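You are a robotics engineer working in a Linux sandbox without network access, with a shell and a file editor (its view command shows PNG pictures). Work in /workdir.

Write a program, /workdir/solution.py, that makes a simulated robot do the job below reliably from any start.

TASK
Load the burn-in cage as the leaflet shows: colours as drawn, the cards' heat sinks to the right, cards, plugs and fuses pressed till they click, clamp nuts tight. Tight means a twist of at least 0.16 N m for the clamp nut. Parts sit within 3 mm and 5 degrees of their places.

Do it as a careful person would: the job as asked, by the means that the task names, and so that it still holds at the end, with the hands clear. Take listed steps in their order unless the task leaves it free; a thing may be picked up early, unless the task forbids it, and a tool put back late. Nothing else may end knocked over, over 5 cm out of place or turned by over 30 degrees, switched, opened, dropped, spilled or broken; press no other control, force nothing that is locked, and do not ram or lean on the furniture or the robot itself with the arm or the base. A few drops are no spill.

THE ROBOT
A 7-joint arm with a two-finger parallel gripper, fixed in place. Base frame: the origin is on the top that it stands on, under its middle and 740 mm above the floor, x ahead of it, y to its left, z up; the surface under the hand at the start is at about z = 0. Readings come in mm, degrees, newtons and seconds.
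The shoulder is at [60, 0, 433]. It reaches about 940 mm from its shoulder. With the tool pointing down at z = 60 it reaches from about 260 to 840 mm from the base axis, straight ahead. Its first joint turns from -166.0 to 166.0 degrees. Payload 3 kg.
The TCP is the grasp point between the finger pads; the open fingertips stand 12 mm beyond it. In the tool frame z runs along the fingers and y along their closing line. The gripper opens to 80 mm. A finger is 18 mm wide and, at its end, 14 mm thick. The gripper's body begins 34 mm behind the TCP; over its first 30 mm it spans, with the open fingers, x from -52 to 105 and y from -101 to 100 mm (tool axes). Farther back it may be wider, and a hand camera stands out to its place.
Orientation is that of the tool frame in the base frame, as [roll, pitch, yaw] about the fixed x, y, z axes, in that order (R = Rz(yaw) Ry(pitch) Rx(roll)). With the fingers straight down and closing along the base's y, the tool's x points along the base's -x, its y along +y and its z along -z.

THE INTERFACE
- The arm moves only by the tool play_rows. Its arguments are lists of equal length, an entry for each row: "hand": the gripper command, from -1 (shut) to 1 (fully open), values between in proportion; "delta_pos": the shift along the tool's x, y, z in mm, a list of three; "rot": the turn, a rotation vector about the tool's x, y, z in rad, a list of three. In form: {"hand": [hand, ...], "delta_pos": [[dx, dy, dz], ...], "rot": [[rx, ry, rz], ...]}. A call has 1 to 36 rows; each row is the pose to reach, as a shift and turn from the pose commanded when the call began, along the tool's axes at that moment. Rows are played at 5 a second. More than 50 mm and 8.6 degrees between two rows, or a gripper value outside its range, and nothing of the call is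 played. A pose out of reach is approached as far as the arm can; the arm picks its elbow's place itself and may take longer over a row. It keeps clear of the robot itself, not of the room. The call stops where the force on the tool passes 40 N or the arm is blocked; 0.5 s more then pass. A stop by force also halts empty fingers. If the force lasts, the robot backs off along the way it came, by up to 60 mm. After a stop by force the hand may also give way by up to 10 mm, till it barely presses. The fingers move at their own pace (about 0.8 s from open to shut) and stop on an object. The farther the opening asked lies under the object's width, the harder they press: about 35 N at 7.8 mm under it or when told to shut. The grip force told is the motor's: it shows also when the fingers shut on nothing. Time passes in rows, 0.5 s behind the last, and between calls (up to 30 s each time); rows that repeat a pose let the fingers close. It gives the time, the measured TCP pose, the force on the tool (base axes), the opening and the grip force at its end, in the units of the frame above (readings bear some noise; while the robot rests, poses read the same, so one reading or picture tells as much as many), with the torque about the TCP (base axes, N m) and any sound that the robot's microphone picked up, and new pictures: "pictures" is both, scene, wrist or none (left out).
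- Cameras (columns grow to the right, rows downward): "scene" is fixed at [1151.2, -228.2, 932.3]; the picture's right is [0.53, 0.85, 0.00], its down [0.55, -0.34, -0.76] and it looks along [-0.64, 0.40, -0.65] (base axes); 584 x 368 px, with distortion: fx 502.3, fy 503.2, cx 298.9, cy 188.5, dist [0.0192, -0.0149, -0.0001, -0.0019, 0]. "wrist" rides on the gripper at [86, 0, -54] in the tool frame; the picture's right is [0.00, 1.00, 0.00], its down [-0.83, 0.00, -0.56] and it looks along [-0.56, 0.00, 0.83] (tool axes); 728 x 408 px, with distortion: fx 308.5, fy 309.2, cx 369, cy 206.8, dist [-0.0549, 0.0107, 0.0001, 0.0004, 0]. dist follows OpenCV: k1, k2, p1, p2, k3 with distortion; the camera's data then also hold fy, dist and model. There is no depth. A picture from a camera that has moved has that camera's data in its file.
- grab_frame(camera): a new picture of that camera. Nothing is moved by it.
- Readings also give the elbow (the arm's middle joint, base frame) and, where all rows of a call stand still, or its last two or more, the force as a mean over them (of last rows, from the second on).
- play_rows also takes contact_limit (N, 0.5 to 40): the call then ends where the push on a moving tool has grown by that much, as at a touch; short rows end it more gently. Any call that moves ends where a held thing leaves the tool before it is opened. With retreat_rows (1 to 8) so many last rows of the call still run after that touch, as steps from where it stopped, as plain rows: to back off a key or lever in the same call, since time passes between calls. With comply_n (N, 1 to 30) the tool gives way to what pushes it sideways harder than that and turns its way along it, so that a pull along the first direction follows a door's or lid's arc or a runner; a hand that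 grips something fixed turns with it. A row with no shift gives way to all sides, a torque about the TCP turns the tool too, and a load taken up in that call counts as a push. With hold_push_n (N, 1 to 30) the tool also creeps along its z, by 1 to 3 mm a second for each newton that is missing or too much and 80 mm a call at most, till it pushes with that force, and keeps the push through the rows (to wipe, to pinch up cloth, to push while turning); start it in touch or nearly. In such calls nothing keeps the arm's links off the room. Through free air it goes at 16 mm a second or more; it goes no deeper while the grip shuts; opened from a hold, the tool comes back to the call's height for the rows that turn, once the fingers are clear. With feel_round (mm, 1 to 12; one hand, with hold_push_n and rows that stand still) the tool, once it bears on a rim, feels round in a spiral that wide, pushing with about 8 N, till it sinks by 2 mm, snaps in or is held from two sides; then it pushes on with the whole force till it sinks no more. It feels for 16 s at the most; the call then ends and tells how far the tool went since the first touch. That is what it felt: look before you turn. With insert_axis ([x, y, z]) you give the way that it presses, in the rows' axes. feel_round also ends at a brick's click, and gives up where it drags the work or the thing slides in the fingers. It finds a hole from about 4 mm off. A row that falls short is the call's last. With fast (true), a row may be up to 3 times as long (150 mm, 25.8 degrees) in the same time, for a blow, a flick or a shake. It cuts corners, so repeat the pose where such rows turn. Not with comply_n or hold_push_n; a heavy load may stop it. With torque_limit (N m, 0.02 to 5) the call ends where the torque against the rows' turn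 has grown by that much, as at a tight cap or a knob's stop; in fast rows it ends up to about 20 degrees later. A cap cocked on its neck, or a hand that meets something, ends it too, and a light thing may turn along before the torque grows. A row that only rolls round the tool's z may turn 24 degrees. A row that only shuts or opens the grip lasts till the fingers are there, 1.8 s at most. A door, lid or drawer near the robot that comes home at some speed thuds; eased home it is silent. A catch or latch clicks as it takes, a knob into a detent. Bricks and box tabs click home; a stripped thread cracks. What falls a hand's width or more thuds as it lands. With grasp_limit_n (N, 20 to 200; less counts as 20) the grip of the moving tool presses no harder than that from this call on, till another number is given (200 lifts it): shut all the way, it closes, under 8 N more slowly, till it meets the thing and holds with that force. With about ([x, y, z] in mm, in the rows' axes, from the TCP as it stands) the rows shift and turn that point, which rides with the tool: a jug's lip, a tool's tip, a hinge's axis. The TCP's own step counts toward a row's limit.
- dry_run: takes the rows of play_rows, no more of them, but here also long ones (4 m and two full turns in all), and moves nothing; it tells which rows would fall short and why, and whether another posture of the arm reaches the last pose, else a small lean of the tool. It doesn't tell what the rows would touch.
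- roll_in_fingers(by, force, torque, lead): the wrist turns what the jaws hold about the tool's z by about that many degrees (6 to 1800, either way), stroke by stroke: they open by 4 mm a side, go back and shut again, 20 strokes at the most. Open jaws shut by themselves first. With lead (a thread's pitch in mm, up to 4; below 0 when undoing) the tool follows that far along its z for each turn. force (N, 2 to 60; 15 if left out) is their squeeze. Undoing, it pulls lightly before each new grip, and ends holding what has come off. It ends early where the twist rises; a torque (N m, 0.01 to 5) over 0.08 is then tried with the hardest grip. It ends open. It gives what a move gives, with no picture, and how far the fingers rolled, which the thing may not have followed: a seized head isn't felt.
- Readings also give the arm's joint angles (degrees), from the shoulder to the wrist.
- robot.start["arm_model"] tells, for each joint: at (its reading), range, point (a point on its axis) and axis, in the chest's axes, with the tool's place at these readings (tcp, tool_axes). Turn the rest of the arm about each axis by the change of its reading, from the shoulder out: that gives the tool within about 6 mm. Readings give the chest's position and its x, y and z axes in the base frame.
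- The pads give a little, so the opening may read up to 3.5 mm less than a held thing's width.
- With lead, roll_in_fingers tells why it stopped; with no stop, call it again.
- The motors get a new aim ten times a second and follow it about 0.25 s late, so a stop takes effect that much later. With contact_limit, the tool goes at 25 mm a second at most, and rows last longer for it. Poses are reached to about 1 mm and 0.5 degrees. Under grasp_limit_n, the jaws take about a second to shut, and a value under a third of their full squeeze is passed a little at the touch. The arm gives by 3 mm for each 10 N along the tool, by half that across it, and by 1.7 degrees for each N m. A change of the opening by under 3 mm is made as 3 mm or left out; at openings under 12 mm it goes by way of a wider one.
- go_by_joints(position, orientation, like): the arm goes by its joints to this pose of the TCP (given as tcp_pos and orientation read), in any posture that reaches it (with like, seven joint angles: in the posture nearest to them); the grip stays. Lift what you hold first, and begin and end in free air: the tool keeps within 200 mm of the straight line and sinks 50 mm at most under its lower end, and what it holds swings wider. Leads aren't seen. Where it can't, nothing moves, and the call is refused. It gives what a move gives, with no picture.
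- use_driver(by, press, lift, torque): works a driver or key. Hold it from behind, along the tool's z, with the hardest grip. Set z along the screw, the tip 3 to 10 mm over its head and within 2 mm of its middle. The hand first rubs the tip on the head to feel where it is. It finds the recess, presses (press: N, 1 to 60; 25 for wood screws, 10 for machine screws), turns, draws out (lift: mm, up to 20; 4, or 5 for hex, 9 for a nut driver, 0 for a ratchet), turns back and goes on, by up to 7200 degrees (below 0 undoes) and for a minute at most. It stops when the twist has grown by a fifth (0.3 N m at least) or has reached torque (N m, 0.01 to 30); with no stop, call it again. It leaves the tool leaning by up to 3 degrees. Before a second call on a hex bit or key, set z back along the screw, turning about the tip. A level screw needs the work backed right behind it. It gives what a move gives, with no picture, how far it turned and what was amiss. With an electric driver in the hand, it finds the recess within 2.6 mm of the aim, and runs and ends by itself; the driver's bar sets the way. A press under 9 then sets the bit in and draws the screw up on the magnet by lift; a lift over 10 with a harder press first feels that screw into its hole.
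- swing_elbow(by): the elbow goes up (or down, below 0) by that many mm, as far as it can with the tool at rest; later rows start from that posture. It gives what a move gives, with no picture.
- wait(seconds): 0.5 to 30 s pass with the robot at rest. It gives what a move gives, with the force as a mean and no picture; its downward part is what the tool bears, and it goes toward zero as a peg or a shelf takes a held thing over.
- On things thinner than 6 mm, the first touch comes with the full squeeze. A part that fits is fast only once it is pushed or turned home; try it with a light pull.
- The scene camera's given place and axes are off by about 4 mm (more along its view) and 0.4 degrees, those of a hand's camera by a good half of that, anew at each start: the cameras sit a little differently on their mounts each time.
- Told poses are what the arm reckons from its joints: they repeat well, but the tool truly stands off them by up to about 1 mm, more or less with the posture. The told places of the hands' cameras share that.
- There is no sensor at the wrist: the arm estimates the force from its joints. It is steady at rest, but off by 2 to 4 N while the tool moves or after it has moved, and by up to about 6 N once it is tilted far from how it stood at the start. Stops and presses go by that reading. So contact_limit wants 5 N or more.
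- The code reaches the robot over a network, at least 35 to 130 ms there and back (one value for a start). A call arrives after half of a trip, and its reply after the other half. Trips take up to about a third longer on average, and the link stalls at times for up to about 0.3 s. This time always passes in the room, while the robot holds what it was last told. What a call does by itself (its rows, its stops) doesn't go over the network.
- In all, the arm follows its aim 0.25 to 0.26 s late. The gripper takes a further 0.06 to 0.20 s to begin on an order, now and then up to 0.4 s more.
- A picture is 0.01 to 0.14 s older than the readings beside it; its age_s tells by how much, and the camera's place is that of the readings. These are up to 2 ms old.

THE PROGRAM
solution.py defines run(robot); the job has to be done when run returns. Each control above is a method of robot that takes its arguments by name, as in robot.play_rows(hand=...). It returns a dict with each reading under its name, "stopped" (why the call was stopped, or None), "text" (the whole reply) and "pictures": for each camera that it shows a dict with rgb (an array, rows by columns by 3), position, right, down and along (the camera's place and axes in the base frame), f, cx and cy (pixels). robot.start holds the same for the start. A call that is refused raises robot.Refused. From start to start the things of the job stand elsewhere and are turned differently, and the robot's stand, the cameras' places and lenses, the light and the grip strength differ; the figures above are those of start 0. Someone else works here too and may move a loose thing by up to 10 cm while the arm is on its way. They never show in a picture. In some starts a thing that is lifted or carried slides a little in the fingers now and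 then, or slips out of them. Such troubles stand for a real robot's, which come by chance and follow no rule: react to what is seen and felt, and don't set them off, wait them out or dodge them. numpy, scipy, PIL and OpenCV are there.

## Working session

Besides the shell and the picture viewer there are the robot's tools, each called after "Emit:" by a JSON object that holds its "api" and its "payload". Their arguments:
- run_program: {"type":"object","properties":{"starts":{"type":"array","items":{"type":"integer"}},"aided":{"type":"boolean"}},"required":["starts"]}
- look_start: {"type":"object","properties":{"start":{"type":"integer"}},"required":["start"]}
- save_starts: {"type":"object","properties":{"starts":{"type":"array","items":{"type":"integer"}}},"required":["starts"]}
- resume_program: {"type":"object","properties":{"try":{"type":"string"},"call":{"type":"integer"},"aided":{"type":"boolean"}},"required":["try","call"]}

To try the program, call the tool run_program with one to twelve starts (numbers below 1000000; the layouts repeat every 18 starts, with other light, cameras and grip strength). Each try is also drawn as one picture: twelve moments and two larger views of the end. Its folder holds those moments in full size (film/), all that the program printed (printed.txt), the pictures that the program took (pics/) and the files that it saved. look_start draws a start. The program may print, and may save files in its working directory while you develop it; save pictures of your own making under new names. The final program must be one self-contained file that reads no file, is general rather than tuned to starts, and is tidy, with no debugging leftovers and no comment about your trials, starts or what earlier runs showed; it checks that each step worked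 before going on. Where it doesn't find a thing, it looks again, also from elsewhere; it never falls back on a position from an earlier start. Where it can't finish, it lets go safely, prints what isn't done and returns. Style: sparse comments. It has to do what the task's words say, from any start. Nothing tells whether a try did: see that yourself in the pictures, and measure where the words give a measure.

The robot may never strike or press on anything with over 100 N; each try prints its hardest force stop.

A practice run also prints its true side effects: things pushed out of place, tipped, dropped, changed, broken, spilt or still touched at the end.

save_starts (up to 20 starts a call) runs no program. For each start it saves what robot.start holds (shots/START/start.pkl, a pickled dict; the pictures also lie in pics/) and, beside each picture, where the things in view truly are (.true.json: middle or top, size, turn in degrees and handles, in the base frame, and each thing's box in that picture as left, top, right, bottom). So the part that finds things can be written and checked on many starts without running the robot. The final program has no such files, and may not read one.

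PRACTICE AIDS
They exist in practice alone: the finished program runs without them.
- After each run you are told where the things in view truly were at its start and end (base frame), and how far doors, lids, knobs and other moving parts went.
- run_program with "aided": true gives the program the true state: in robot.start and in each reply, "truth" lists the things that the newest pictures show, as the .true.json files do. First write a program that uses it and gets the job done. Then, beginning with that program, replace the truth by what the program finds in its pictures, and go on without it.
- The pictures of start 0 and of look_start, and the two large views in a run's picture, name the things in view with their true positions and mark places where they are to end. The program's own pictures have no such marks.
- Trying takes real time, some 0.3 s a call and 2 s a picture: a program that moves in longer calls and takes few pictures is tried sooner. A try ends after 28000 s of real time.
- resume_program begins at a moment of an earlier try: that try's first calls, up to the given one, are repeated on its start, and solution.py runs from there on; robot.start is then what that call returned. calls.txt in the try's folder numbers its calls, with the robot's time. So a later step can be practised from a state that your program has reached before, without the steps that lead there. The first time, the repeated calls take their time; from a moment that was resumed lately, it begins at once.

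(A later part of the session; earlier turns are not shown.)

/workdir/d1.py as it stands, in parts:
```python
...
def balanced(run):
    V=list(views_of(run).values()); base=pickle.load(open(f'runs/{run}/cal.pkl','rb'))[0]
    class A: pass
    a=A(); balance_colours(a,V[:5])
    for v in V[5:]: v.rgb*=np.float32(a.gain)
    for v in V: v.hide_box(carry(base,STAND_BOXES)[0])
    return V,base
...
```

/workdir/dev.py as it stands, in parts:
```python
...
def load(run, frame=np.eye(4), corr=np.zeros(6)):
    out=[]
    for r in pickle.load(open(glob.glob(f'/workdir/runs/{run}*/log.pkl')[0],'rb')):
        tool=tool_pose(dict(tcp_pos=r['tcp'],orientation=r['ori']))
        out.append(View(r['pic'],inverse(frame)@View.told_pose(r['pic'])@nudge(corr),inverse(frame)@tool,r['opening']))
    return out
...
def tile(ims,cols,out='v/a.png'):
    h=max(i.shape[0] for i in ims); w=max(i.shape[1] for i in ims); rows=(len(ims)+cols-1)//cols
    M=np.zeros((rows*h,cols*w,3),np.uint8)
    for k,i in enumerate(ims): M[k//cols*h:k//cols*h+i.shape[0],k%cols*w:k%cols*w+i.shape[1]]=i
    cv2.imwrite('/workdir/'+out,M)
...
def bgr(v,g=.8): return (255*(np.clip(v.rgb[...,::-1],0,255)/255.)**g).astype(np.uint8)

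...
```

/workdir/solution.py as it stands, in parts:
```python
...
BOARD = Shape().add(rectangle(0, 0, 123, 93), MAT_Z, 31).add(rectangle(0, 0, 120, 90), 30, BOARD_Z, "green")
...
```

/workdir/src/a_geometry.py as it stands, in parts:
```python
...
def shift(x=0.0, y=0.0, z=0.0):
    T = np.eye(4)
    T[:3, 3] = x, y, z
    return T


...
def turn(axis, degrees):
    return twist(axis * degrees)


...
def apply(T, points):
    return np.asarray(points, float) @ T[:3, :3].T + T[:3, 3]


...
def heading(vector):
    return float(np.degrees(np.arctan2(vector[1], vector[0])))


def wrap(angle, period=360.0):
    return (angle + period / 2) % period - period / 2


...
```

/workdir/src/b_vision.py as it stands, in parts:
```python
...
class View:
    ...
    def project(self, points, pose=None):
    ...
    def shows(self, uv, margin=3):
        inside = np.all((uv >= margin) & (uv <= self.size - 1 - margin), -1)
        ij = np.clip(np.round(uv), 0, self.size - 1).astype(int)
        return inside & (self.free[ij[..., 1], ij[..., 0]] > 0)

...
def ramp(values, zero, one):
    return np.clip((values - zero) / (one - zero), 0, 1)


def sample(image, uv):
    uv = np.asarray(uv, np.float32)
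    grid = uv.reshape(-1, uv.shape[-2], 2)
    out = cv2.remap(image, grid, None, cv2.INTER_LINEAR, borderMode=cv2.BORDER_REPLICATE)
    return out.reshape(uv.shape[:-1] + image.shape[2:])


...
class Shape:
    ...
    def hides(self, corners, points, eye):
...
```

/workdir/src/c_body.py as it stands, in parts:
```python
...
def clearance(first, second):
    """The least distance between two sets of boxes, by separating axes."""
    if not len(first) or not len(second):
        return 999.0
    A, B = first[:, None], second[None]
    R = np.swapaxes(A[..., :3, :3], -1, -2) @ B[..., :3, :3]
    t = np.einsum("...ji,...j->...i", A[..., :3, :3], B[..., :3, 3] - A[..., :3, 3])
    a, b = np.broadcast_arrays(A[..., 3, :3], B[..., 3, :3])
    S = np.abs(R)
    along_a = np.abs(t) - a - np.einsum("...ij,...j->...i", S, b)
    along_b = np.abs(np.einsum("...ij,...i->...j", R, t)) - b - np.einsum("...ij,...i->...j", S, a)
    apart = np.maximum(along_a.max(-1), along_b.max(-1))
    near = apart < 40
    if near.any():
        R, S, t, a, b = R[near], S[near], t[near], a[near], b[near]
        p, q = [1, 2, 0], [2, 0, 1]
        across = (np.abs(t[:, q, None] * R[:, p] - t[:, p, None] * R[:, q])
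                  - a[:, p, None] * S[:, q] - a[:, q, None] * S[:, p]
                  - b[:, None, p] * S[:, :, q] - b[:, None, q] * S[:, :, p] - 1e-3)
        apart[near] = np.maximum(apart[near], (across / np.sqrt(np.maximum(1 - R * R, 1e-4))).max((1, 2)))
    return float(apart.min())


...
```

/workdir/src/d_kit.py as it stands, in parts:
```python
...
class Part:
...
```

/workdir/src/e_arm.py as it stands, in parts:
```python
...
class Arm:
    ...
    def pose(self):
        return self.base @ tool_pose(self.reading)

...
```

```bash
cd /workdir && cat > v1.py <<'E'
from dev import *
from d1 import balanced
V,base=balanced('007_start0')
tile([bgr(V[k]) for k in (5,6,8,9,11,12)],2)
E
python3 v1.py; cat e4.py | head -120; cat runs/006_start1/printed.txt | cut -c1-220 | head -80
```

```text
def run(robot):
    a=Arm(robot,shift(354.6,286.5,0))
    for y0,y1 in ((96.3,-5),(152.3,79)):
        a.travel(hand_down((-257.7,y0,180),0)); a.grip(26)
        T=hand_down((-257.7,y0,75),0); a.line(T); a.settle(T); a.shot()
        T=hand_down((-257.7,y0,60),0); a.line(T,5,contact_limit=8); a.settle(T,1)
        a.grip(0); a.shot()
        a.line(hand_down((-257.7,y0,200),0))
        a.travel(hand_down((0,y1,200),0)); 
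        T=hand_down((0,y1,112),0); a.line(T); a.settle(T); a.shot()
        a.line(hand_down((0,y1,95),0),2,contact_limit=8)
        a.line(hand_down((0,y1,82),0),2,contact_limit=8)
        a.grip(26); a.line(hand_down((0,y1,200),0)); a.shot(); a.truth('guide')
    for x0,x1 in ((-172.7,-80),):
        a.travel(hand_down((x0,18.3,200),90)); a.grip(24)
        T=hand_down((x0,18.3,110),90); a.line(T); a.settle(T); a.shot()
        T=hand_down((x0,18.3,86),90); a.line(T,5,contact_limit=8); a.settle(T,1)
        a.grip(0); a.shot()
        a.line(hand_down((x0,18.3,130),90),10)
        a.line(hand_down((x0,18.3,230),90))
        a.travel(hand_down((x1,37,230),90))
        T=hand_down((x1,37,156),90); a.line(T); a.settle(T); a.shot()
        a.line(hand_down((x1,37,135),90),2,contact_limit=8)
        a.line(hand_down((x1,37,105),90),2,contact_limit=8)
        a.line(hand_down((x1,37,98),90),1,contact_limit=30)
        a.grip(19); a.line(hand_down((x1,37,200),90)); a.shot(); a.truth('red driver')
want [ 76.    6.8   7.6 158.5  -3.5  14.8  87. ]
travel [-258.    96.2  179.3] err [-0.3 -0.1 -0.7] [-0.1 -0.2 -0.1] time: 2.1; contact_force: [-0.2, -0.8, 0.6]; torque: [-0.02, -0.11, 0.03]; opening: 79.9; grip_force: 0.0; joint angles: [75.2, 6.9, 8.4, 158.5, -4.6, 1
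grip [-257.9   96.1  180.2] err [-0.2 -0.2  0.2] [-0.1  0.  -0.1] time: 3.5; contact_force: [-0.8, 0.4, 1.2]; mean force: [-0.48, 0.16, 1.15]; torque: [-0.18, -0.15, -0.04]; opening: 26.4; grip_force: 0.0; joint angles: 
line [-257.8   96.1   75.1] err [-0.1 -0.2  0.1] [-0.1  0.  -0.1] time: 5.0; contact_force: [-0.9, 0.5, 1.0]; torque: [0.07, -0.12, 0.19]; opening: 26.4; grip_force: 0.2; joint angles: [82.6, 29.2, -0.7, 152.4, -11.5, -1
settle [-257.8   96.1   75.2] err [-0.1 -0.2  0.2] [-0.1  0.  -0.1] time: 5.9; contact_force: [-0.9, 0.5, 1.0]; torque: [0.06, -0.11, 0.19]; opening: 26.4; grip_force: 0.2; joint angles: [82.6, 29.2, -0.7, 152.4, -11.5, 
settle [-257.6   96.5   74.7] err [ 0.1  0.2 -0.3] [-0.1  0.  -0.1] time: 6.9; contact_force: [-0.9, 0.8, -0.3]; torque: [-0.05, -0.12, 0.19]; opening: 26.4; grip_force: 0.0; joint angles: [82.6, 29.4, -0.7, 152.2, -11.5
line [-257.3   96.8   59.9] err [ 0.4  0.5 -0.1] [-0.1  0.  -0.1] time: 8.3; contact_force: [-1.0, 0.3, 1.3]; torque: [-0.09, -0.16, 0.18]; opening: 26.4; grip_force: 0.1; joint angles: [83.3, 32.5, -1.3, 150.9, -11.2, -
settle [-258.3   95.7   59.8] err [-0.6 -0.6 -0.2] [ 0.2 -0.2  0.2] time: 9.2; contact_force: [-0.9, 1.5, 1.5]; torque: [-0.2, -0.13, 0.06]; opening: 26.4; grip_force: 0.0; joint angles: [84.1, 32.5, -1.8, 151.3, -11.3, 
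grip [-258.2   95.7   59.8] err [-0.5 -0.6 -0.2] [ 0.2 -0.3  0.2] time: 10.3; contact_force: [1.2, -1.3, 2.8]; mean force: [-0.96, 1.42, 1.51]; torque: [-0.02, 0.27, -0.02]; opening: 11.6; grip_force: 32.5; joint angles:
line [-258.2   95.7  199.8] err [-0.5 -0.6 -0.2] [ 0.2 -0.2  0.2] time: 12.2; contact_force: [-2.3, 0.8, -1.1]; torque: [-0.08, -0.31, -0.12]; opening: 11.6; grip_force: 32.9; joint angles: [74.5, 2.6, 9.7, 159.2, -1.9, 
want [ 47.5   5.3  -3.6 154.8   1.   19.9  43. ]
travel [ -0.1  -4.8 199.8] err [-0.1  0.2 -0.2] [ 0.1  0.  -0. ] time: 14.7; contact_force: [-1.7, -0.6, -1.7]; torque: [0.0, -0.18, 0.05]; opening: 11.6; grip_force: 32.5; joint angles: [49.5, 5.4, -5.4, 154.8, 1.7, 19.
line [  0.2  -5.  112.5] err [0.2 0.  0.5] [ 0.1  0.  -0. ] time: 16.7; contact_force: [-1.7, 0.2, -1.3]; torque: [-0.07, -0.26, -0.05]; opening: 11.6; grip_force: 33.1; joint angles: [44.7, 22.6, -0.5, 151.4, 2.5, 5.9, 
settle [  0.3  -5.2 111.9] err [ 0.3 -0.2 -0.1] [-0.  0. -0.] time: 17.7; contact_force: [-1.3, 1.3, -1.9]; torque: [-0.17, -0.23, -0.04]; opening: 11.6; grip_force: 32.9; joint angles: [44.7, 22.8, -0.5, 151.4, 2.5, 5.9
settle [ -0.4  -4.4 111.2] err [-0.4  0.6 -0.8] [-0.  0. -0.] time: 18.6; contact_force: [-2.0, 1.8, -1.5]; torque: [-0.24, -0.3, -0.01]; opening: 11.6; grip_force: 33.1; joint angles: [44.8, 22.9, -0.5, 151.3, 2.6, 5.8,
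line [-0.7 -4.7 94.9] err [-0.7  0.3 -0.1] [ 0.1  0.  -0. ] time: 21.2; contact_force: [-0.9, 0.3, -1.1]; torque: [-0.16, -0.12, 0.15]; opening: 11.6; grip_force: 32.9; joint angles: [44.6, 26.2, -0.2, 150.3, 2.7, 3.5, 4
line [ 0.1 -4.6 83.9] err [0. 0. 0.] [0. 0. 0.] time: 23.6; contact_force: [1.5, 1.2, -1.4]; torque: [-0.15, -0.02, 0.02]; opening: 11.6; grip_force: 32.9; joint angles: [44.5, 28.5, -0.2, 149.4, 2.7, 2.1, 41.6]; stopped
grip [ 0.2 -4.6 83.8] err [ 0.1  0.  -0.1] [0. 0. 0.] time: 24.6; contact_force: [1.0, 1.4, -0.1]; mean force: [1.03, 1.33, -0.23]; torque: [-0.18, -0.05, 0.04]; opening: 25.7; grip_force: 0.2; joint angles: [44.5, 28.5,
line [ -0.6  -5.4 200.1] err [-0.6 -0.4  0.1] [ 0.1  0.  -0. ] time: 26.1; contact_force: [-1.4, 1.3, 1.2]; torque: [-0.1, -0.2, -0.04]; opening: 25.7; grip_force: 0.0; joint angles: [46.2, 5.2, -2.4, 155.0, 0.7, 19.7, 4
   TRUE card guide [ 0.4 -4.5 57. ] 0.0 0 [32.0, 82.0]
   TRUE card guide [-257.6  152.5   33. ] 180.0 0 [8.0, 58.0]
want [ 81.   12.6   3.7 148.4  -2.5  19.   87. ]
travel [-257.3  152.   179.6] err [ 0.4 -0.3 -0.4] [ 0.1  0.  -0. ] time: 28.8; contact_force: [0.9, 0.7, 0.8]; torque: [-0.1, 0.0, 0.16]; opening: 25.7; grip_force: 0.1; joint angles: [79.4, 12.7, 5.1, 148.5, -3.5, 18.9
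grip [-257.2  152.   179.6] err [ 0.5 -0.3 -0.4] [ 0.1  0.  -0. ] time: 30.2; contact_force: [0.9, 0.8, 0.8]; mean force: [0.88, 0.76, 0.84]; torque: [-0.11, -0.01, 0.17]; opening: 25.7; grip_force: 0.1; joint angles: [7
line [-257.6  152.    74.6] err [ 0.1 -0.3 -0.4] [-0.  0. -0.] time: 31.8; contact_force: [-1.6, 0.1, -0.4]; torque: [-0.06, -0.29, 0.08]; opening: 25.7; grip_force: 0.0; joint angles: [82.8, 32.0, 1.0, 143.1, -6.9, 4.9,
settle [-257.5  152.    74.8] err [ 0.2 -0.3 -0.2] [ 0.1  0.  -0. ] time: 32.7; contact_force: [-1.6, 0.0, -0.3]; torque: [-0.05, -0.3, 0.08]; opening: 25.7; grip_force: 0.0; joint angles: [82.8, 32.0, 1.0, 143.1, -6.9, 
settle [-257.6  152.2   75.7] err [ 0.1 -0.1  0.7] [ 0.1  0.  -0. ] time: 33.7; contact_force: [-1.2, 1.0, 0.1]; torque: [-0.16, -0.23, 0.04]; opening: 25.7; grip_force: 0.0; joint angles: [82.7, 31.8, 1.1, 143.2, -6.8, 
line [-257.7  152.4   60.7] err [-0.   0.1  0.7] [ 0.1  0.  -0. ] time: 35.1; contact_force: [-0.6, 0.5, -0.1]; torque: [-0.04, -0.14, 0.12]; opening: 25.7; grip_force: 0.1; joint angles: [83.2, 34.7, 0.6, 141.9, -6.8, 3
settle [-257.7  152.4   60.2] err [-0.   0.1  0.2] [ 0.1  0.  -0. ] time: 36.0; contact_force: [-0.5, 1.5, 0.1]; torque: [-0.14, -0.11, 0.08]; opening: 25.7; grip_force: 0.1; joint angles: [83.2, 34.8, 0.6, 141.9, -6.8, 
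grip [-257.7  152.4   60.2] err [-0.   0.1  0.2] [ 0.1 -0.1  0. ] time: 37.2; contact_force: [-0.5, 0.9, -0.3]; mean force: [-0.67, 1.33, 0.31]; torque: [-0.04, -0.11, 0.11]; opening: 11.6; grip_force: 32.9; joint angles
line [-257.9  151.9  199.4] err [-0.2 -0.4 -0.6] [-0.   0.  -0.1] time: 39.0; contact_force: [-3.1, -0.6, -0.9]; torque: [-0.06, -0.41, 0.03]; opening: 11.6; grip_force: 32.6; joint angles: [79.1, 9.2, 5.7, 148.8, -2.5, 
want [ 54.3  12.5  -3.  143.3   1.6  24.2  50. ]
travel [ -0.6  79.9 200.1] err [-0.6  0.9  0.1] [ 0.   0.1 -0.1] time: 41.4; contact_force: [-1.4, 2.1, -1.3]; torque: [-0.22, -0.22, 0.05]; opening: 11.6; grip_force: 33.6; joint angles: [54.3, 12.6, -2.8, 143.2, 1.7, 2
line [  0.3  79.2 111.7] err [ 0.3  0.2 -0.3] [ 0.   0.1 -0.1] time: 43.4; contact_force: [-0.6, 1.4, -1.3]; torque: [-0.18, -0.15, -0.04]; opening: 11.6; grip_force: 33.3; joint angles: [52.9, 27.3, -1.2, 140.2, 3.1, 12
settle [  0.3  79.  112.1] err [0.3 0.  0.1] [ 0.   0.1 -0.1] time: 44.4; contact_force: [-0.7, 1.8, -2.0]; torque: [-0.25, -0.14, -0.05]; opening: 11.6; grip_force: 33.2; joint angles: [52.9, 27.2, -1.3, 140.3, 3.1, 12.
settle [  0.3  79.1 112.1] err [0.3 0.1 0.1] [ 0.   0.1 -0.1] time: 45.3; contact_force: [-0.6, 1.7, -2.0]; torque: [-0.25, -0.13, -0.06]; opening: 11.6; grip_force: 32.6; joint angles: [52.9, 27.2, -1.3, 140.3, 3.1, 12.
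line [-0.2 79.  95.7] err [-0.2  0.   0.7] [ 0.   0.1 -0.1] time: 47.9; contact_force: [-0.8, 0.3, -0.2]; torque: [-0.13, -0.21, 0.11]; opening: 11.6; grip_force: 33.0; joint angles: [52.7, 30.1, -1.0, 139.3, 3.3, 10.7, 
line [-0.2 78.9 84. ] err [-0.2 -0.1  2. ] [0.  0.  0.3] time: 50.1; contact_force: [-0.8, 0.1, 5.5]; torque: [-0.07, 0.09, 0.22]; opening: 11.6; grip_force: 32.7; joint angles: [52.6, 32.2, -0.9, 138.5, 3.2, 9.3, 48.5]
grip [-0.4 78.9 84.2] err [-0.4 -0.1  2.2] [-0.   0.1  0.3] time: 51.4; contact_force: [-1.8, 1.7, 0.6]; mean force: [-1.29, 1.59, 0.47]; torque: [-0.19, -0.27, 0.18]; opening: 25.7; grip_force: 0.1; joint angles: [52.6,
line [ -0.9  78.6 200.3] err [-0.9 -0.4  0.3] [-0.   0.1  0.3] time: 53.0; contact_force: [-1.5, 0.1, 0.0]; torque: [-0.11, -0.26, 0.09]; opening: 25.7; grip_force: 0.0; joint angles: [53.9, 12.4, -2.5, 143.5, 1.5, 24.2,
   TRUE card guide [ 0.4 -4.5 57. ] 0.0 0 [32.0, 82.0]
   TRUE card guide [ 0.4 79.5 57. ] -180.0 0 [32.0, 82.0]
want [ 67.3  -4.5   1.  168.9   0.3  15.6 -22. ]
travel [-172.6   18.3  200.8] err [0.1 0.  0.8] [ 0.2 -0.1 -0.1] time: 55.5; contact_force: [-0.4, -0.1, 0.7]; torque: [0.06, -0.02, 0.04]; opening: 25.7; grip_force: 0.0; joint angles: [62.6, -4.7, 6.1, 169.0, 1.9, 15.5
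grip [-172.4   18.3  200.6] err [0.3 0.  0.6] [ 0.2 -0.  -0.2] time: 56.3; contact_force: [-0.4, 0.0, 0.8]; mean force: [-0.42, -0.02, 0.8]; torque: [0.05, -0.01, 0.03]; opening: 25.7; grip_force: 0.1; joint angles: [62.
line [-172.5   18.2  110.1] err [ 0.2 -0.1  0.1] [ 0.2 -0.1 -0.2] time: 57.6; contact_force: [-0.5, 1.2, 0.7]; torque: [-0.22, -0.13, 0.07]; opening: 25.7; grip_force: 0.1; joint angles: [68.1, 18.9, -0.1, 164.6, -0.8, -
settle [-172.4   18.1  110. ] err [ 0.3 -0.2  0. ] [-0.2  0.3  0.3] time: 58.6; contact_force: [-0.3, 0.5, 1.0]; torque: [-0.15, -0.1, 0.03]; opening: 25.7; grip_force: 0.0; joint angles: [67.4, 18.8, 0.3, 164.3, -1.2, -
settle [-173.6   18.9  110.1] err [-0.9  0.6  0.1] [ 0.2 -0.1 -0.2] time: 59.5; contact_force: [-0.2, 0.1, -0.2]; torque: [-0.08, -0.03, -0.01]; opening: 25.7; grip_force: 0.0; joint angles: [68.3, 19.0, -0.1, 164.5, -0.
line [-173.2   17.4   86.5] err [0. 0. 0.] [0. 0. 0.] time: 61.6; contact_force: [-0.3, 1.2, 1.1]; torque: [-0.21, -0.13, 0.2]; opening: 25.7; grip_force: 0.0; joint angles: [69.1, 25.1, -0.7, 162.8, -0.5, -8.4, -20.6]; 
settle [-172.5   17.1   86.5] err [ 0.2 -1.2  0.5] [ 0.1 -0.4 -0.3] time: 62.5; contact_force: [-5.1, -6.0, 5.3]; torque: [0.18, -0.52, -0.17]; opening: 25.7; grip_force: 0.0; joint angles: [69.2, 25.0, -1.0, 162.8, -0.7
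grip [-172.7   17.4   86.8] err [-0.  -0.9  0.8] [ 0.2  0.1 -0.5] time: 63.5; contact_force: [-4.2, -5.7, 3.8]; mean force: [-3.85, -6.34, 5.0]; torque: [0.43, 0.28, -0.35]; opening: 11.6; grip_force: 32.9; joint angles:
line [-172.1   19.3  129.4] err [ 0.6  1.  -0.6] [-0.4  0.6  0.2] time: 65.3; contact_force: [-0.5, 0.0, 0.8]; torque: [-0.07, -0.21, 0.02]; opening: 11.2; grip_force: 33.2; joint angles: [65.2, 13.8, 2.1, 165.4, -1.7, 1
line [-172.    19.   229.7] err [ 0.7  0.7 -0.3] [-0.4  0.7  0.2] time: 66.8; contact_force: [-0.2, -0.1, 0.3]; torque: [0.02, -0.13, -0.03]; opening: 11.2; grip_force: 33.5; joint angles: [65.4, -11.5, 3.2, 168.5, 2.8, 
want [ 62.8  -2.9  -6.5 158.5  -0.8  24.4 -33. ]
travel [-79.4  36.7 230.7] err [ 0.6 -0.3  0.7] [ 0.   0.2 -0.1] time: 67.9; contact_force: [-0.6, 0.8, 0.3]; torque: [-0.28, -0.18, 0.01]; opening: 11.2; grip_force: 33.2; joint angles: [58.8, -2.9, -2.5, 158.4, 0.1, 24
line [-80.   36.2 156.5] err [ 0.  -0.8  0.5] [ 0.1  0.2 -0.1] time: 69.2; contact_force: [-0.9, -0.5, -0.6]; torque: [0.0, -0.14, 0.1]; opening: 11.2; grip_force: 32.6; joint angles: [62.5, 12.1, -4.8, 157.1, 6.1, 11.0,
settle [-80.3  37.7 156.3] err [-0.3  0.7  0.3] [-0.3 -0.2 -0.1] time: 70.2; contact_force: [-0.8, -0.3, -0.3]; torque: [0.01, -0.17, 0.07]; opening: 11.2; grip_force: 33.3; joint angles: [63.7, 12.2, -5.8, 156.9, 4.8, 1
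settle [-79.5  37.  155.5] err [ 0.5  0.  -0.5] [0.1 0.2 0.4] time: 71.1; contact_force: [-2.2, -0.7, 0.4]; torque: [0.01, -0.26, 0.02]; opening: 11.2; grip_force: 33.2; joint angles: [62.3, 12.3, -4.6, 156.9, 6.1, 11.0,
line [-79.2  37.2 134.2] err [ 0.8  0.2 -0.8] [0.1 0.1 0.4] time: 74.1; contact_force: [-0.1, 1.6, 0.5]; torque: [-0.17, -0.09, 0.09]; opening: 11.2; grip_force: 32.4; joint angles: [60.7, 16.9, -2.8, 155.8, 7.3, 7.4, -3
line [-79.1  37.4 115.6] err [0. 0. 0.] [0. 0. 0.] time: 77.2; contact_force: [-0.8, 0.7, -0.2]; torque: [-0.03, -0.29, 0.05]; opening: 11.2; grip_force: 33.0; joint angles: [59.6, 20.9, -1.4, 154.8, 7.8, 4.2, -39.8]; st
line [-77.8  37.2 110.9] err [0. 0. 0.] [0. 0. 0.] time: 81.2; contact_force: [2.2, 3.1, -0.1]; torque: [-0.09, 0.28, -0.01]; opening: 11.2; grip_force: 33.3; joint angles: [57.1, 21.9, 0.5, 154.1, 8.1, 4.3, -40.3]; hear
grip [-75.1  36.9 111.3] err [ 2.7 -0.3  0.4] [ 0.1 -0.4 -0.2] time: 82.1; contact_force: [12.0, 0.7, 0.9]; mean force: [8.53, 1.35, 0.1]; torque: [-0.15, -0.03, 0.04]; opening: 17.2; grip_force: 0.1; joint angles: [57.6
line [-82.8  36.  199.4] err [-2.8 -1.  -0.6] [-0.1 -0.9  0. ] time: 83.5; contact_force: [-0.6, 1.6, -1.2]; torque: [-0.12, -0.07, 0.14]; opening: 19.1; grip_force: 0.1; joint angles: [65.0, 2.8, -8.1, 158.9, -1.5, 17.9
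   TRUE red driver card [-244.6   18.5   50. ] 0.0 1 [10.0, 90.0]
   TRUE red driver card [-77.6  38.5  74. ] 0.0 2 [34.0, 114.0]
```

View /workdir/v/a.png

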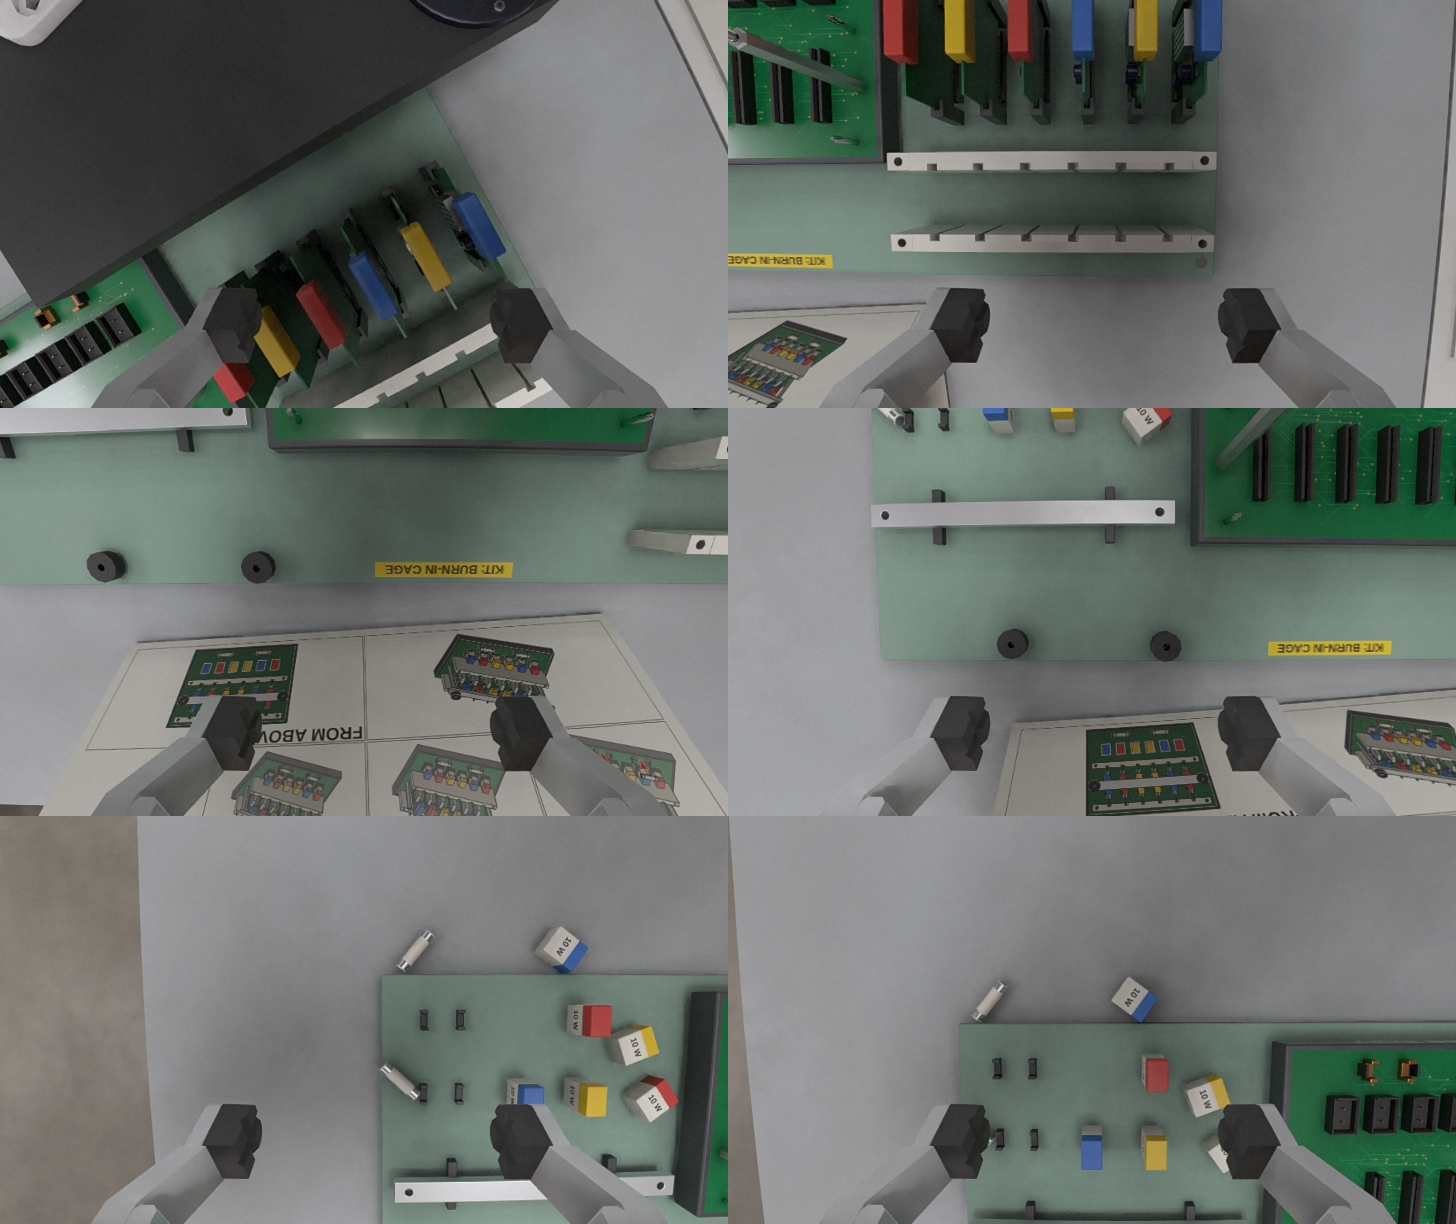

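```bash
cd /workdir && python3 - <<'E'
import re
s=open('src/c_body.py').read()
s=s.replace("""                  - b[:, None, p] * S[:, :, q] - b[:, None, q] * S[:, :, p] - 1e-3)
        apart[near] = np.maximum(apart[near], (across / np.sqrt(np.maximum(1 - R * R, 1e-4))).max((1, 2)))""",
"""                  - b[:, None, p] * S[:, :, q] - b[:, None, q] * S[:, :, p])
        across = np.where(S < 0.999, across / np.sqrt(np.maximum(1 - R * R, 1e-4)), -999)
        apart[near] = np.maximum(apart[near], across.max((1, 2)))""")
open('src/c_body.py','w').write(s)
E
cat k1.py | head -40; python3 - <<'E'
import pickle,json,glob,numpy as np
K=pickle.load(open('/workdir/kits.pkl','rb')); print(type(K), list(K.items())[0] if isinstance(K,dict) else K[0])
E
cat > v1.py <<'E'
from dev import *
from d1 import balanced
ims=[]
for s in (0,1,2):
    V,base=balanced(f'007_start{s}')
    P=pickle.load(open(f'runs/007_start{s}/parts.pkl','rb'))[0]
    for k in (5,6):
        v=V[k]
        uv=v.project(np.array([(-352.7+36*i,18.3,50) for i in range(6)]))
        c=uv.mean(0).astype(int); x0=np.clip(c[0]-190,0,728-380); y0=np.clip(c[1]-110,0,408-220)
        ims.append(cv2.resize(bgr(v,.6)[y0:y0+220,x0:x0+380],None,fx=2,fy=2,interpolation=cv2.INTER_CUBIC))
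tile(ims,2)
E
python3 v1.py
```

```text
from dev import *
d=pickle.load(open('shots/0/start.pkl','rb')); LIM=np.array(d['arm_model']['range']); SH=shift(60,0,433)
L=pickle.load(open('runs/005_start0/log.pkl','rb'))
for r in L[:29:4]:
    T=SH@link_frames(r['q'])[-1]; U=tool_pose(dict(tcp_pos=r['tcp'],orientation=r['ori']))
    Q=postures(inverse(SH)@U,LIM); e=np.abs(Q-r['q']).max(1)
    print(T[:3,3]-U[:3,3],rotation_of(inverse(U)@T),len(Q),e.min().round(1),max(gap(SH@link_frames(q)[-1],U)[0] for q in Q[::9]))
KITS={}
for s in range(18):
    g=json.load(open(f'shots/{s}/pics/000_scene.true.json'))['things'][0]
    KITS[s]=shift(*g['centre'][:2])@turn(Z,g['yaw'])@shift(257.5,-96.5)
pickle.dump(KITS,open('kits.pkl','wb'))
for s in (0,1,2,14,9,11):
    K=KITS[s]; print('start',s,K[:3,3],(inverse(K)@SH)[:3,3])
    for x in (-352.5,-316.5,-280.5,-244.5,-172.5):
        out=[]
        for yaw in (90,-90,180,0):
            ok=[]
            for lean in range(-45,46,5):
                Q=postures(inverse(SH)@K@hand_down((x,18.5,86 if abs(yaw)==90 else 93),yaw,lean),LIM)
                Q=Q[np.minimum(Q-LIM[:,0],LIM[:,1]-Q).min(1)>3]
                if len(Q): ok.append((lean,int(Q[:,3].max())))
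            out.append((yaw,[o for o in ok if o[0]==0] or ok))
        print('  ',x,out)
# pole
for s,uv in ((7,(305/1.3,(657-530)/1.3)),(14,((1615-946)/1.3,(985-530)/1.3)),(0,(181,110)),(1,(703-584,68)),(3,(227,430-368))):
    p=pickle.load(open(f'shots/{s}/start.pkl','rb'))['pictures']['scene']; print(View(p,View.told_pose(p)).on_plane([uv],108))
p=pickle.load(open(f'shots/7/start.pkl','rb'))['pictures']['scene']; print(View(p,View.told_pose(p)).on_plane(np.array([(183,672-530),(192,760-530),(361,725-530),(325,652-530)])/1.3,100))
<class 'dict'> (0, array([[  1. ,   0. ,   0. , 254.5],
       [  0. ,   1. ,   0. , 286.5],
       [  0. ,   0. ,   1. ,   0. ],
       [  0. ,   0. ,   0. ,   1. ]]))
```

View /workdir/v/a.png

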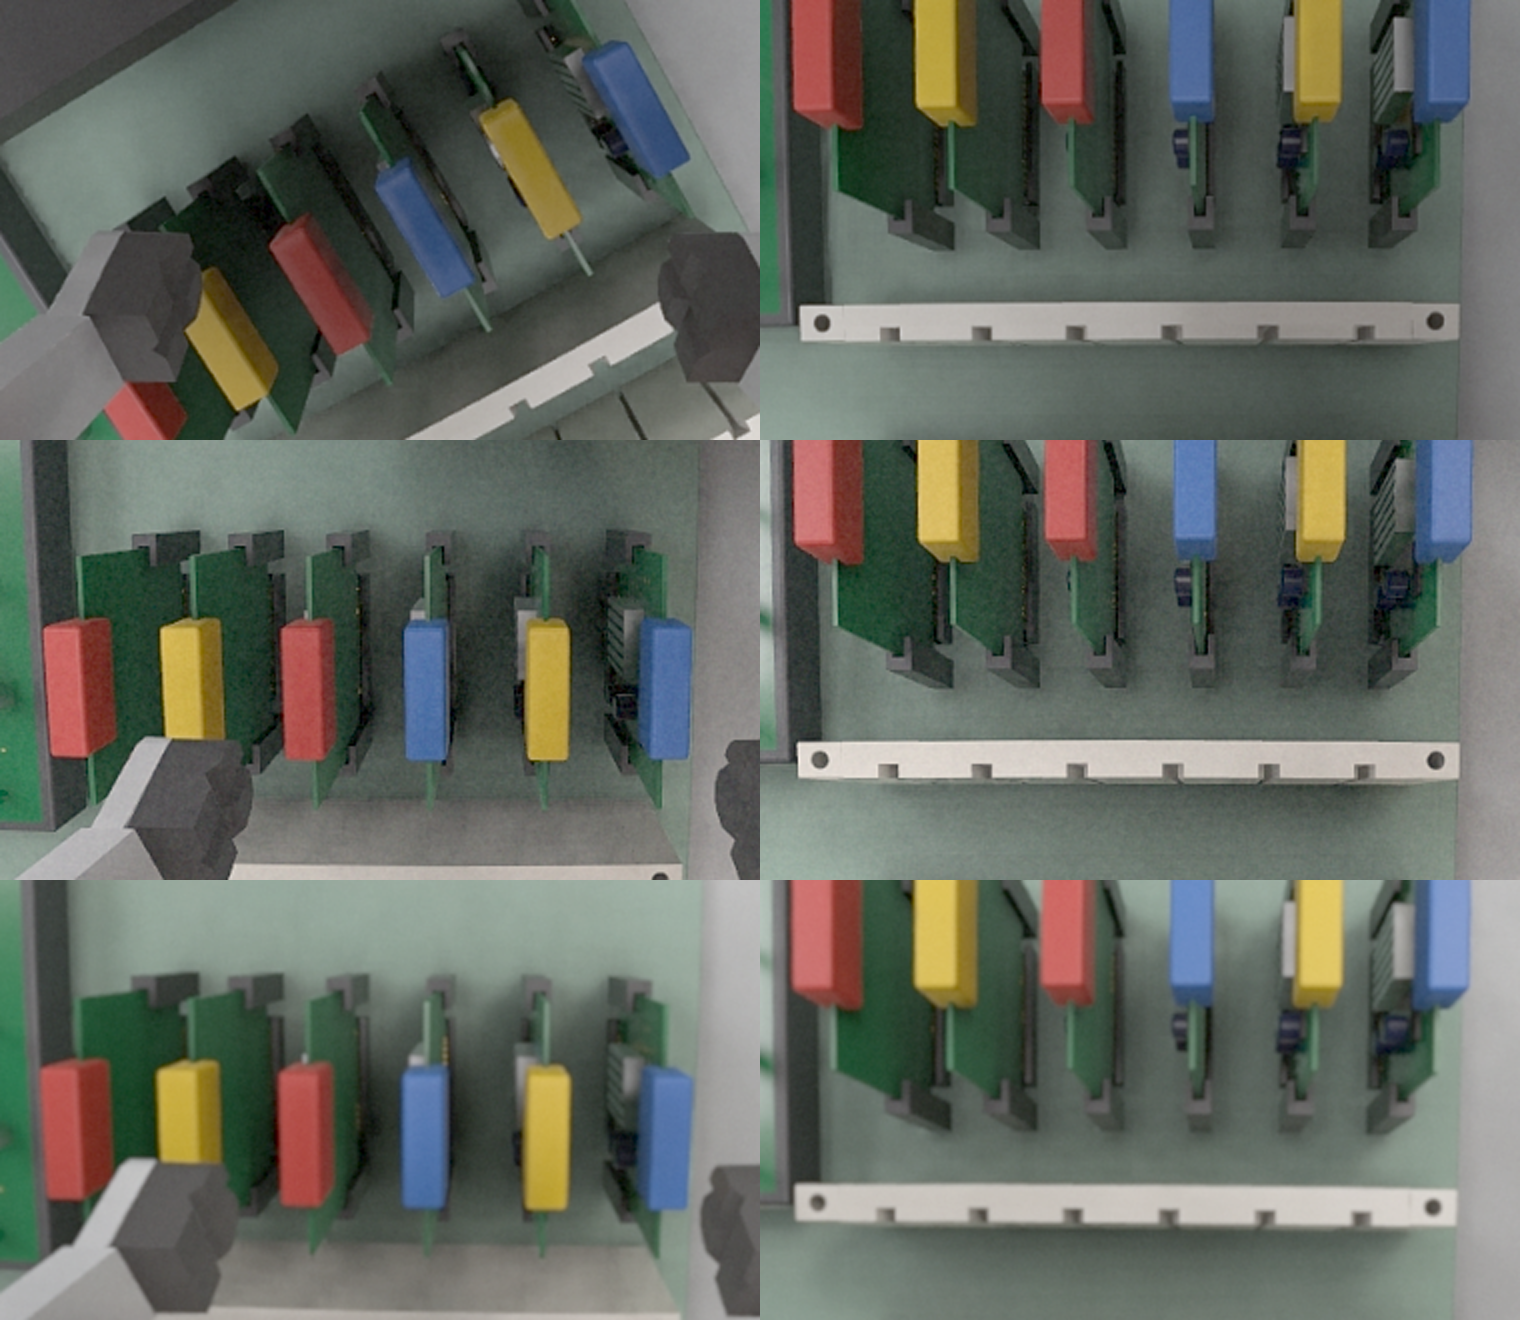

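```bash
cd /workdir && cat > v1.py <<'E'
from dev import *
from d1 import balanced
K=pickle.load(open('kits.pkl','rb'))
for s in range(18):
    T=json.load(open(f'shots/{s}/pics/000_scene.true.json'))['things']
    print(s,[ (t['name'][0],int(wrap(t['yaw']-heading(K[s][:,0])))) for t in T if 'driver' in t['name']],end='; ')
print()
for s in (0,1,2,9,11,14):
    V,base=balanced(f'007_start{s}')
    parts=[Part(CARDS['red'],shift(-354.2+36*i,18.3,50)) for i in range(6)]+[Part(GUIDE,shift(-257.7,y,33)) for y in (96,152)]
    marks=np.array([(1.0,y,z) for y in np.linspace(-17,0,5) for z in np.linspace(-12,7,5)])
    out=[]
    for p in parts[:6]:
        r=[]
        for cand in (p.pose,p.pose@turn(Z,180)):
            pts=apply(cand,marks); vals=[];ws=[]
            for v in V:
                uv=v.project(pts); sh=v.shows(uv)&((pts-v.pose[:3,3])@v.pose[:3,2]>20)
                for shape,c in [q.blocker for q in parts]+[(BOARD,BOARD.corners)]: sh&=~shape.hides(c,pts,v.pose[:3,3])
                rgb=sample(cv2.GaussianBlur(v.rgb,(0,0),.8),uv)[sh]
                vals+=list((rgb[:,1]-(rgb[:,0]+rgb[:,2])/2)/(rgb[:,1]+8))
            r.append(f'{np.median(vals) if vals else -9:.2f}/{np.mean(ramp(np.array(vals),.25,.4)) if vals else -9:.2f}({len(vals)})')
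        out.append(' '.join(r))
    print(s,' | '.join(out))
E
python3 v1.py
```

```text
0 [('r', 0), ('b', 0), ('y', 0), ('y', 0), ('r', 0), ('b', 0)]; 1 [('r', 0), ('b', 0), ('y', 0), ('y', 0), ('r', 0), ('b', 0)]; 2 [('r', 0), ('b', 0), ('y', 0), ('y', 0), ('r', 0), ('b', 0)]; 3 [('r', 0), ('b', 0), ('y', 0), ('y', 0), ('r', 0), ('b', 0)]; 4 [('r', 0), ('b', 0), ('y', 0), ('y', 0), ('r', 0), ('b', 0)]; 5 [('r', 0), ('b', 0), ('y', 0), ('y', 0), ('r', 0), ('b', 0)]; 6 [('r', 0), ('b', 0), ('y', 0), ('y', 0), ('r', 0), ('b', 0)]; 7 [('r', 0), ('b', 0), ('y', 0), ('y', 0), ('r', 0), ('b', 0)]; 8 [('r', 0), ('b', 0), ('y', 0), ('y', 0), ('r', 0), ('b', 0)]; 9 [('r', 0), ('b', 0), ('y', 0), ('y', 0), ('r', 0), ('b', 0)]; 10 [('r', 0), ('b', 0), ('y', 0), ('y', 0), ('r', 0), ('b', 0)]; 11 [('r', 0), ('b', 0), ('y', 0), ('y', 0), ('r', 0), ('b', 0)]; 12 [('r', 0), ('b', 0), ('y', 0), ('y', 0), ('r', 0), ('b', 0)]; 13 [('r', 0), ('b', 0), ('y', 0), ('y', 0), ('r', 0), ('b', 0)]; 14 [('r', 0), ('b', 0), ('y', 0), ('y', 0), ('r', 0), ('b', 0)]; 15 [('r', 0), ('b', 0), ('y', 0), ('y', 0), ('r', 0), ('b', 0)]; 16 [('r', 0), ('b', 0), ('y', 0), ('y', 0), ('r', 0), ('b', 0)]; 17 [('r', 0), ('b', 0), ('y', 0), ('y', 0), ('r', 0), ('b', 0)]; 
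0 -0.00/0.02(42) -9.00/-9.00(0) | 0.17/0.00(5) -9.00/-9.00(0) | 0.07/0.00(8) 0.16/0.00(11) | 0.06/0.03(34) 0.19/0.00(43) | 0.02/0.02(40) 0.22/0.01(50) | 0.04/0.00(53) 0.29/0.25(32)
1 0.06/0.01(46) -9.00/-9.00(0) | 0.07/0.00(5) -9.00/-9.00(0) | 0.32/0.35(9) 0.27/0.14(11) | 0.20/0.04(18) 0.26/0.29(38) | 0.04/0.02(41) 0.34/0.63(50) | 0.13/0.01(99) 0.39/0.85(50)
2 0.02/0.00(47) -9.00/-9.00(0) | 0.07/0.00(6) -9.00/-9.00(0) | 0.09/0.00(4) 0.26/0.08(11) | 0.15/0.10(24) 0.30/0.50(38) | 0.10/0.01(43) 0.42/0.78(50) | 0.13/0.01(123) 0.43/0.88(45)
9 0.01/0.00(46) -9.00/-9.00(0) | 0.09/0.00(5) -9.00/-9.00(0) | -0.08/0.00(2) 0.25/0.02(11) | 0.15/0.00(7) 0.28/0.40(38) | 0.03/0.00(9) 0.37/0.73(50) | 0.13/0.00(101) 0.40/0.80(50)
11 0.07/0.04(46) -9.00/-9.00(0) | 0.04/0.00(6) -9.00/-9.00(0) | 0.10/0.00(8) 0.27/0.12(11) | 0.15/0.06(40) 0.31/0.41(38) | 0.06/0.00(41) 0.40/0.91(47) | 0.12/0.01(105) 0.45/0.90(46)
14 0.01/0.00(46) -9.00/-9.00(0) | 0.06/0.00(6) -9.00/-9.00(0) | 0.25/0.08(2) 0.21/0.00(11) | 0.09/0.00(7) 0.28/0.37(38) | 0.01/0.00(27) 0.36/0.73(47) | 0.10/0.00(85) 0.42/0.91(50)
```

```bash
cd /workdir && cat > v1.py <<'E'
from dev import *
from d1 import balanced
for s in (0,1,2,9,11,14):
    V,base=balanced(f'007_start{s}')
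    parts=[Part(CARDS['red'],shift(-354.2+36*i,18.3,50)) for i in range(6)]+[Part(GUIDE,shift(-257.7,y,33)) for y in (96,152)]
    marks=np.array([(x,y,10.2) for y in np.linspace(-19,0,8) for x in (3.5,5.5,7.5)])
    out=[]
    for p in parts[:6]:
        r=[]
        for cand in (p.pose,p.pose@turn(Z,180)):
            pts=apply(cand,marks); vals=[];ws=[]
            for v in V:
                uv=v.project(pts); sh=v.shows(uv)&((pts-v.pose[:3,3])@v.pose[:3,2]>20)
                for shape,c in [q.blocker for q in parts]+[(BOARD,BOARD.corners)]:
                    for d in (-1.2,1.2): sh&=~shape.hides(c,pts+(d,0,0),v.pose[:3,3])
                rgb=sample(v.rgb,uv)[sh]
                vals+=list(rgb@(1,-1.1,.4))
            r.append(f'{np.mean(vals) if vals else -99:.0f}({len(vals)})')
        out.append(' '.join(r))
    print(s,' | '.join(out))
E
python3 v1.py
```

```text
0 16(41) -99(0) | 17(18) 3(4) | 5(6) 2(28) | 26(26) -2(42) | 27(30) -3(48) | 29(55) -5(36)
1 10(48) -99(0) | 22(26) 0(4) | 10(11) 2(20) | 2(12) -7(34) | 22(25) -10(46) | 14(109) -13(46)
2 21(44) -99(0) | 25(32) 3(4) | 34(13) 2(20) | 14(39) -9(34) | 22(36) -14(47) | 18(114) -17(39)
9 24(48) -99(0) | 26(26) 2(4) | 33(4) 4(20) | 29(6) -9(34) | 33(3) -14(46) | 17(101) -17(48)
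11 11(41) -99(0) | 18(26) 1(4) | 16(8) 2(20) | 15(30) -8(42) | 20(33) -12(42) | 12(93) -16(39)
14 24(48) -99(0) | 31(26) 4(4) | 15(4) 3(20) | 16(6) -7(34) | 26(24) -12(39) | 20(85) -16(46)
```

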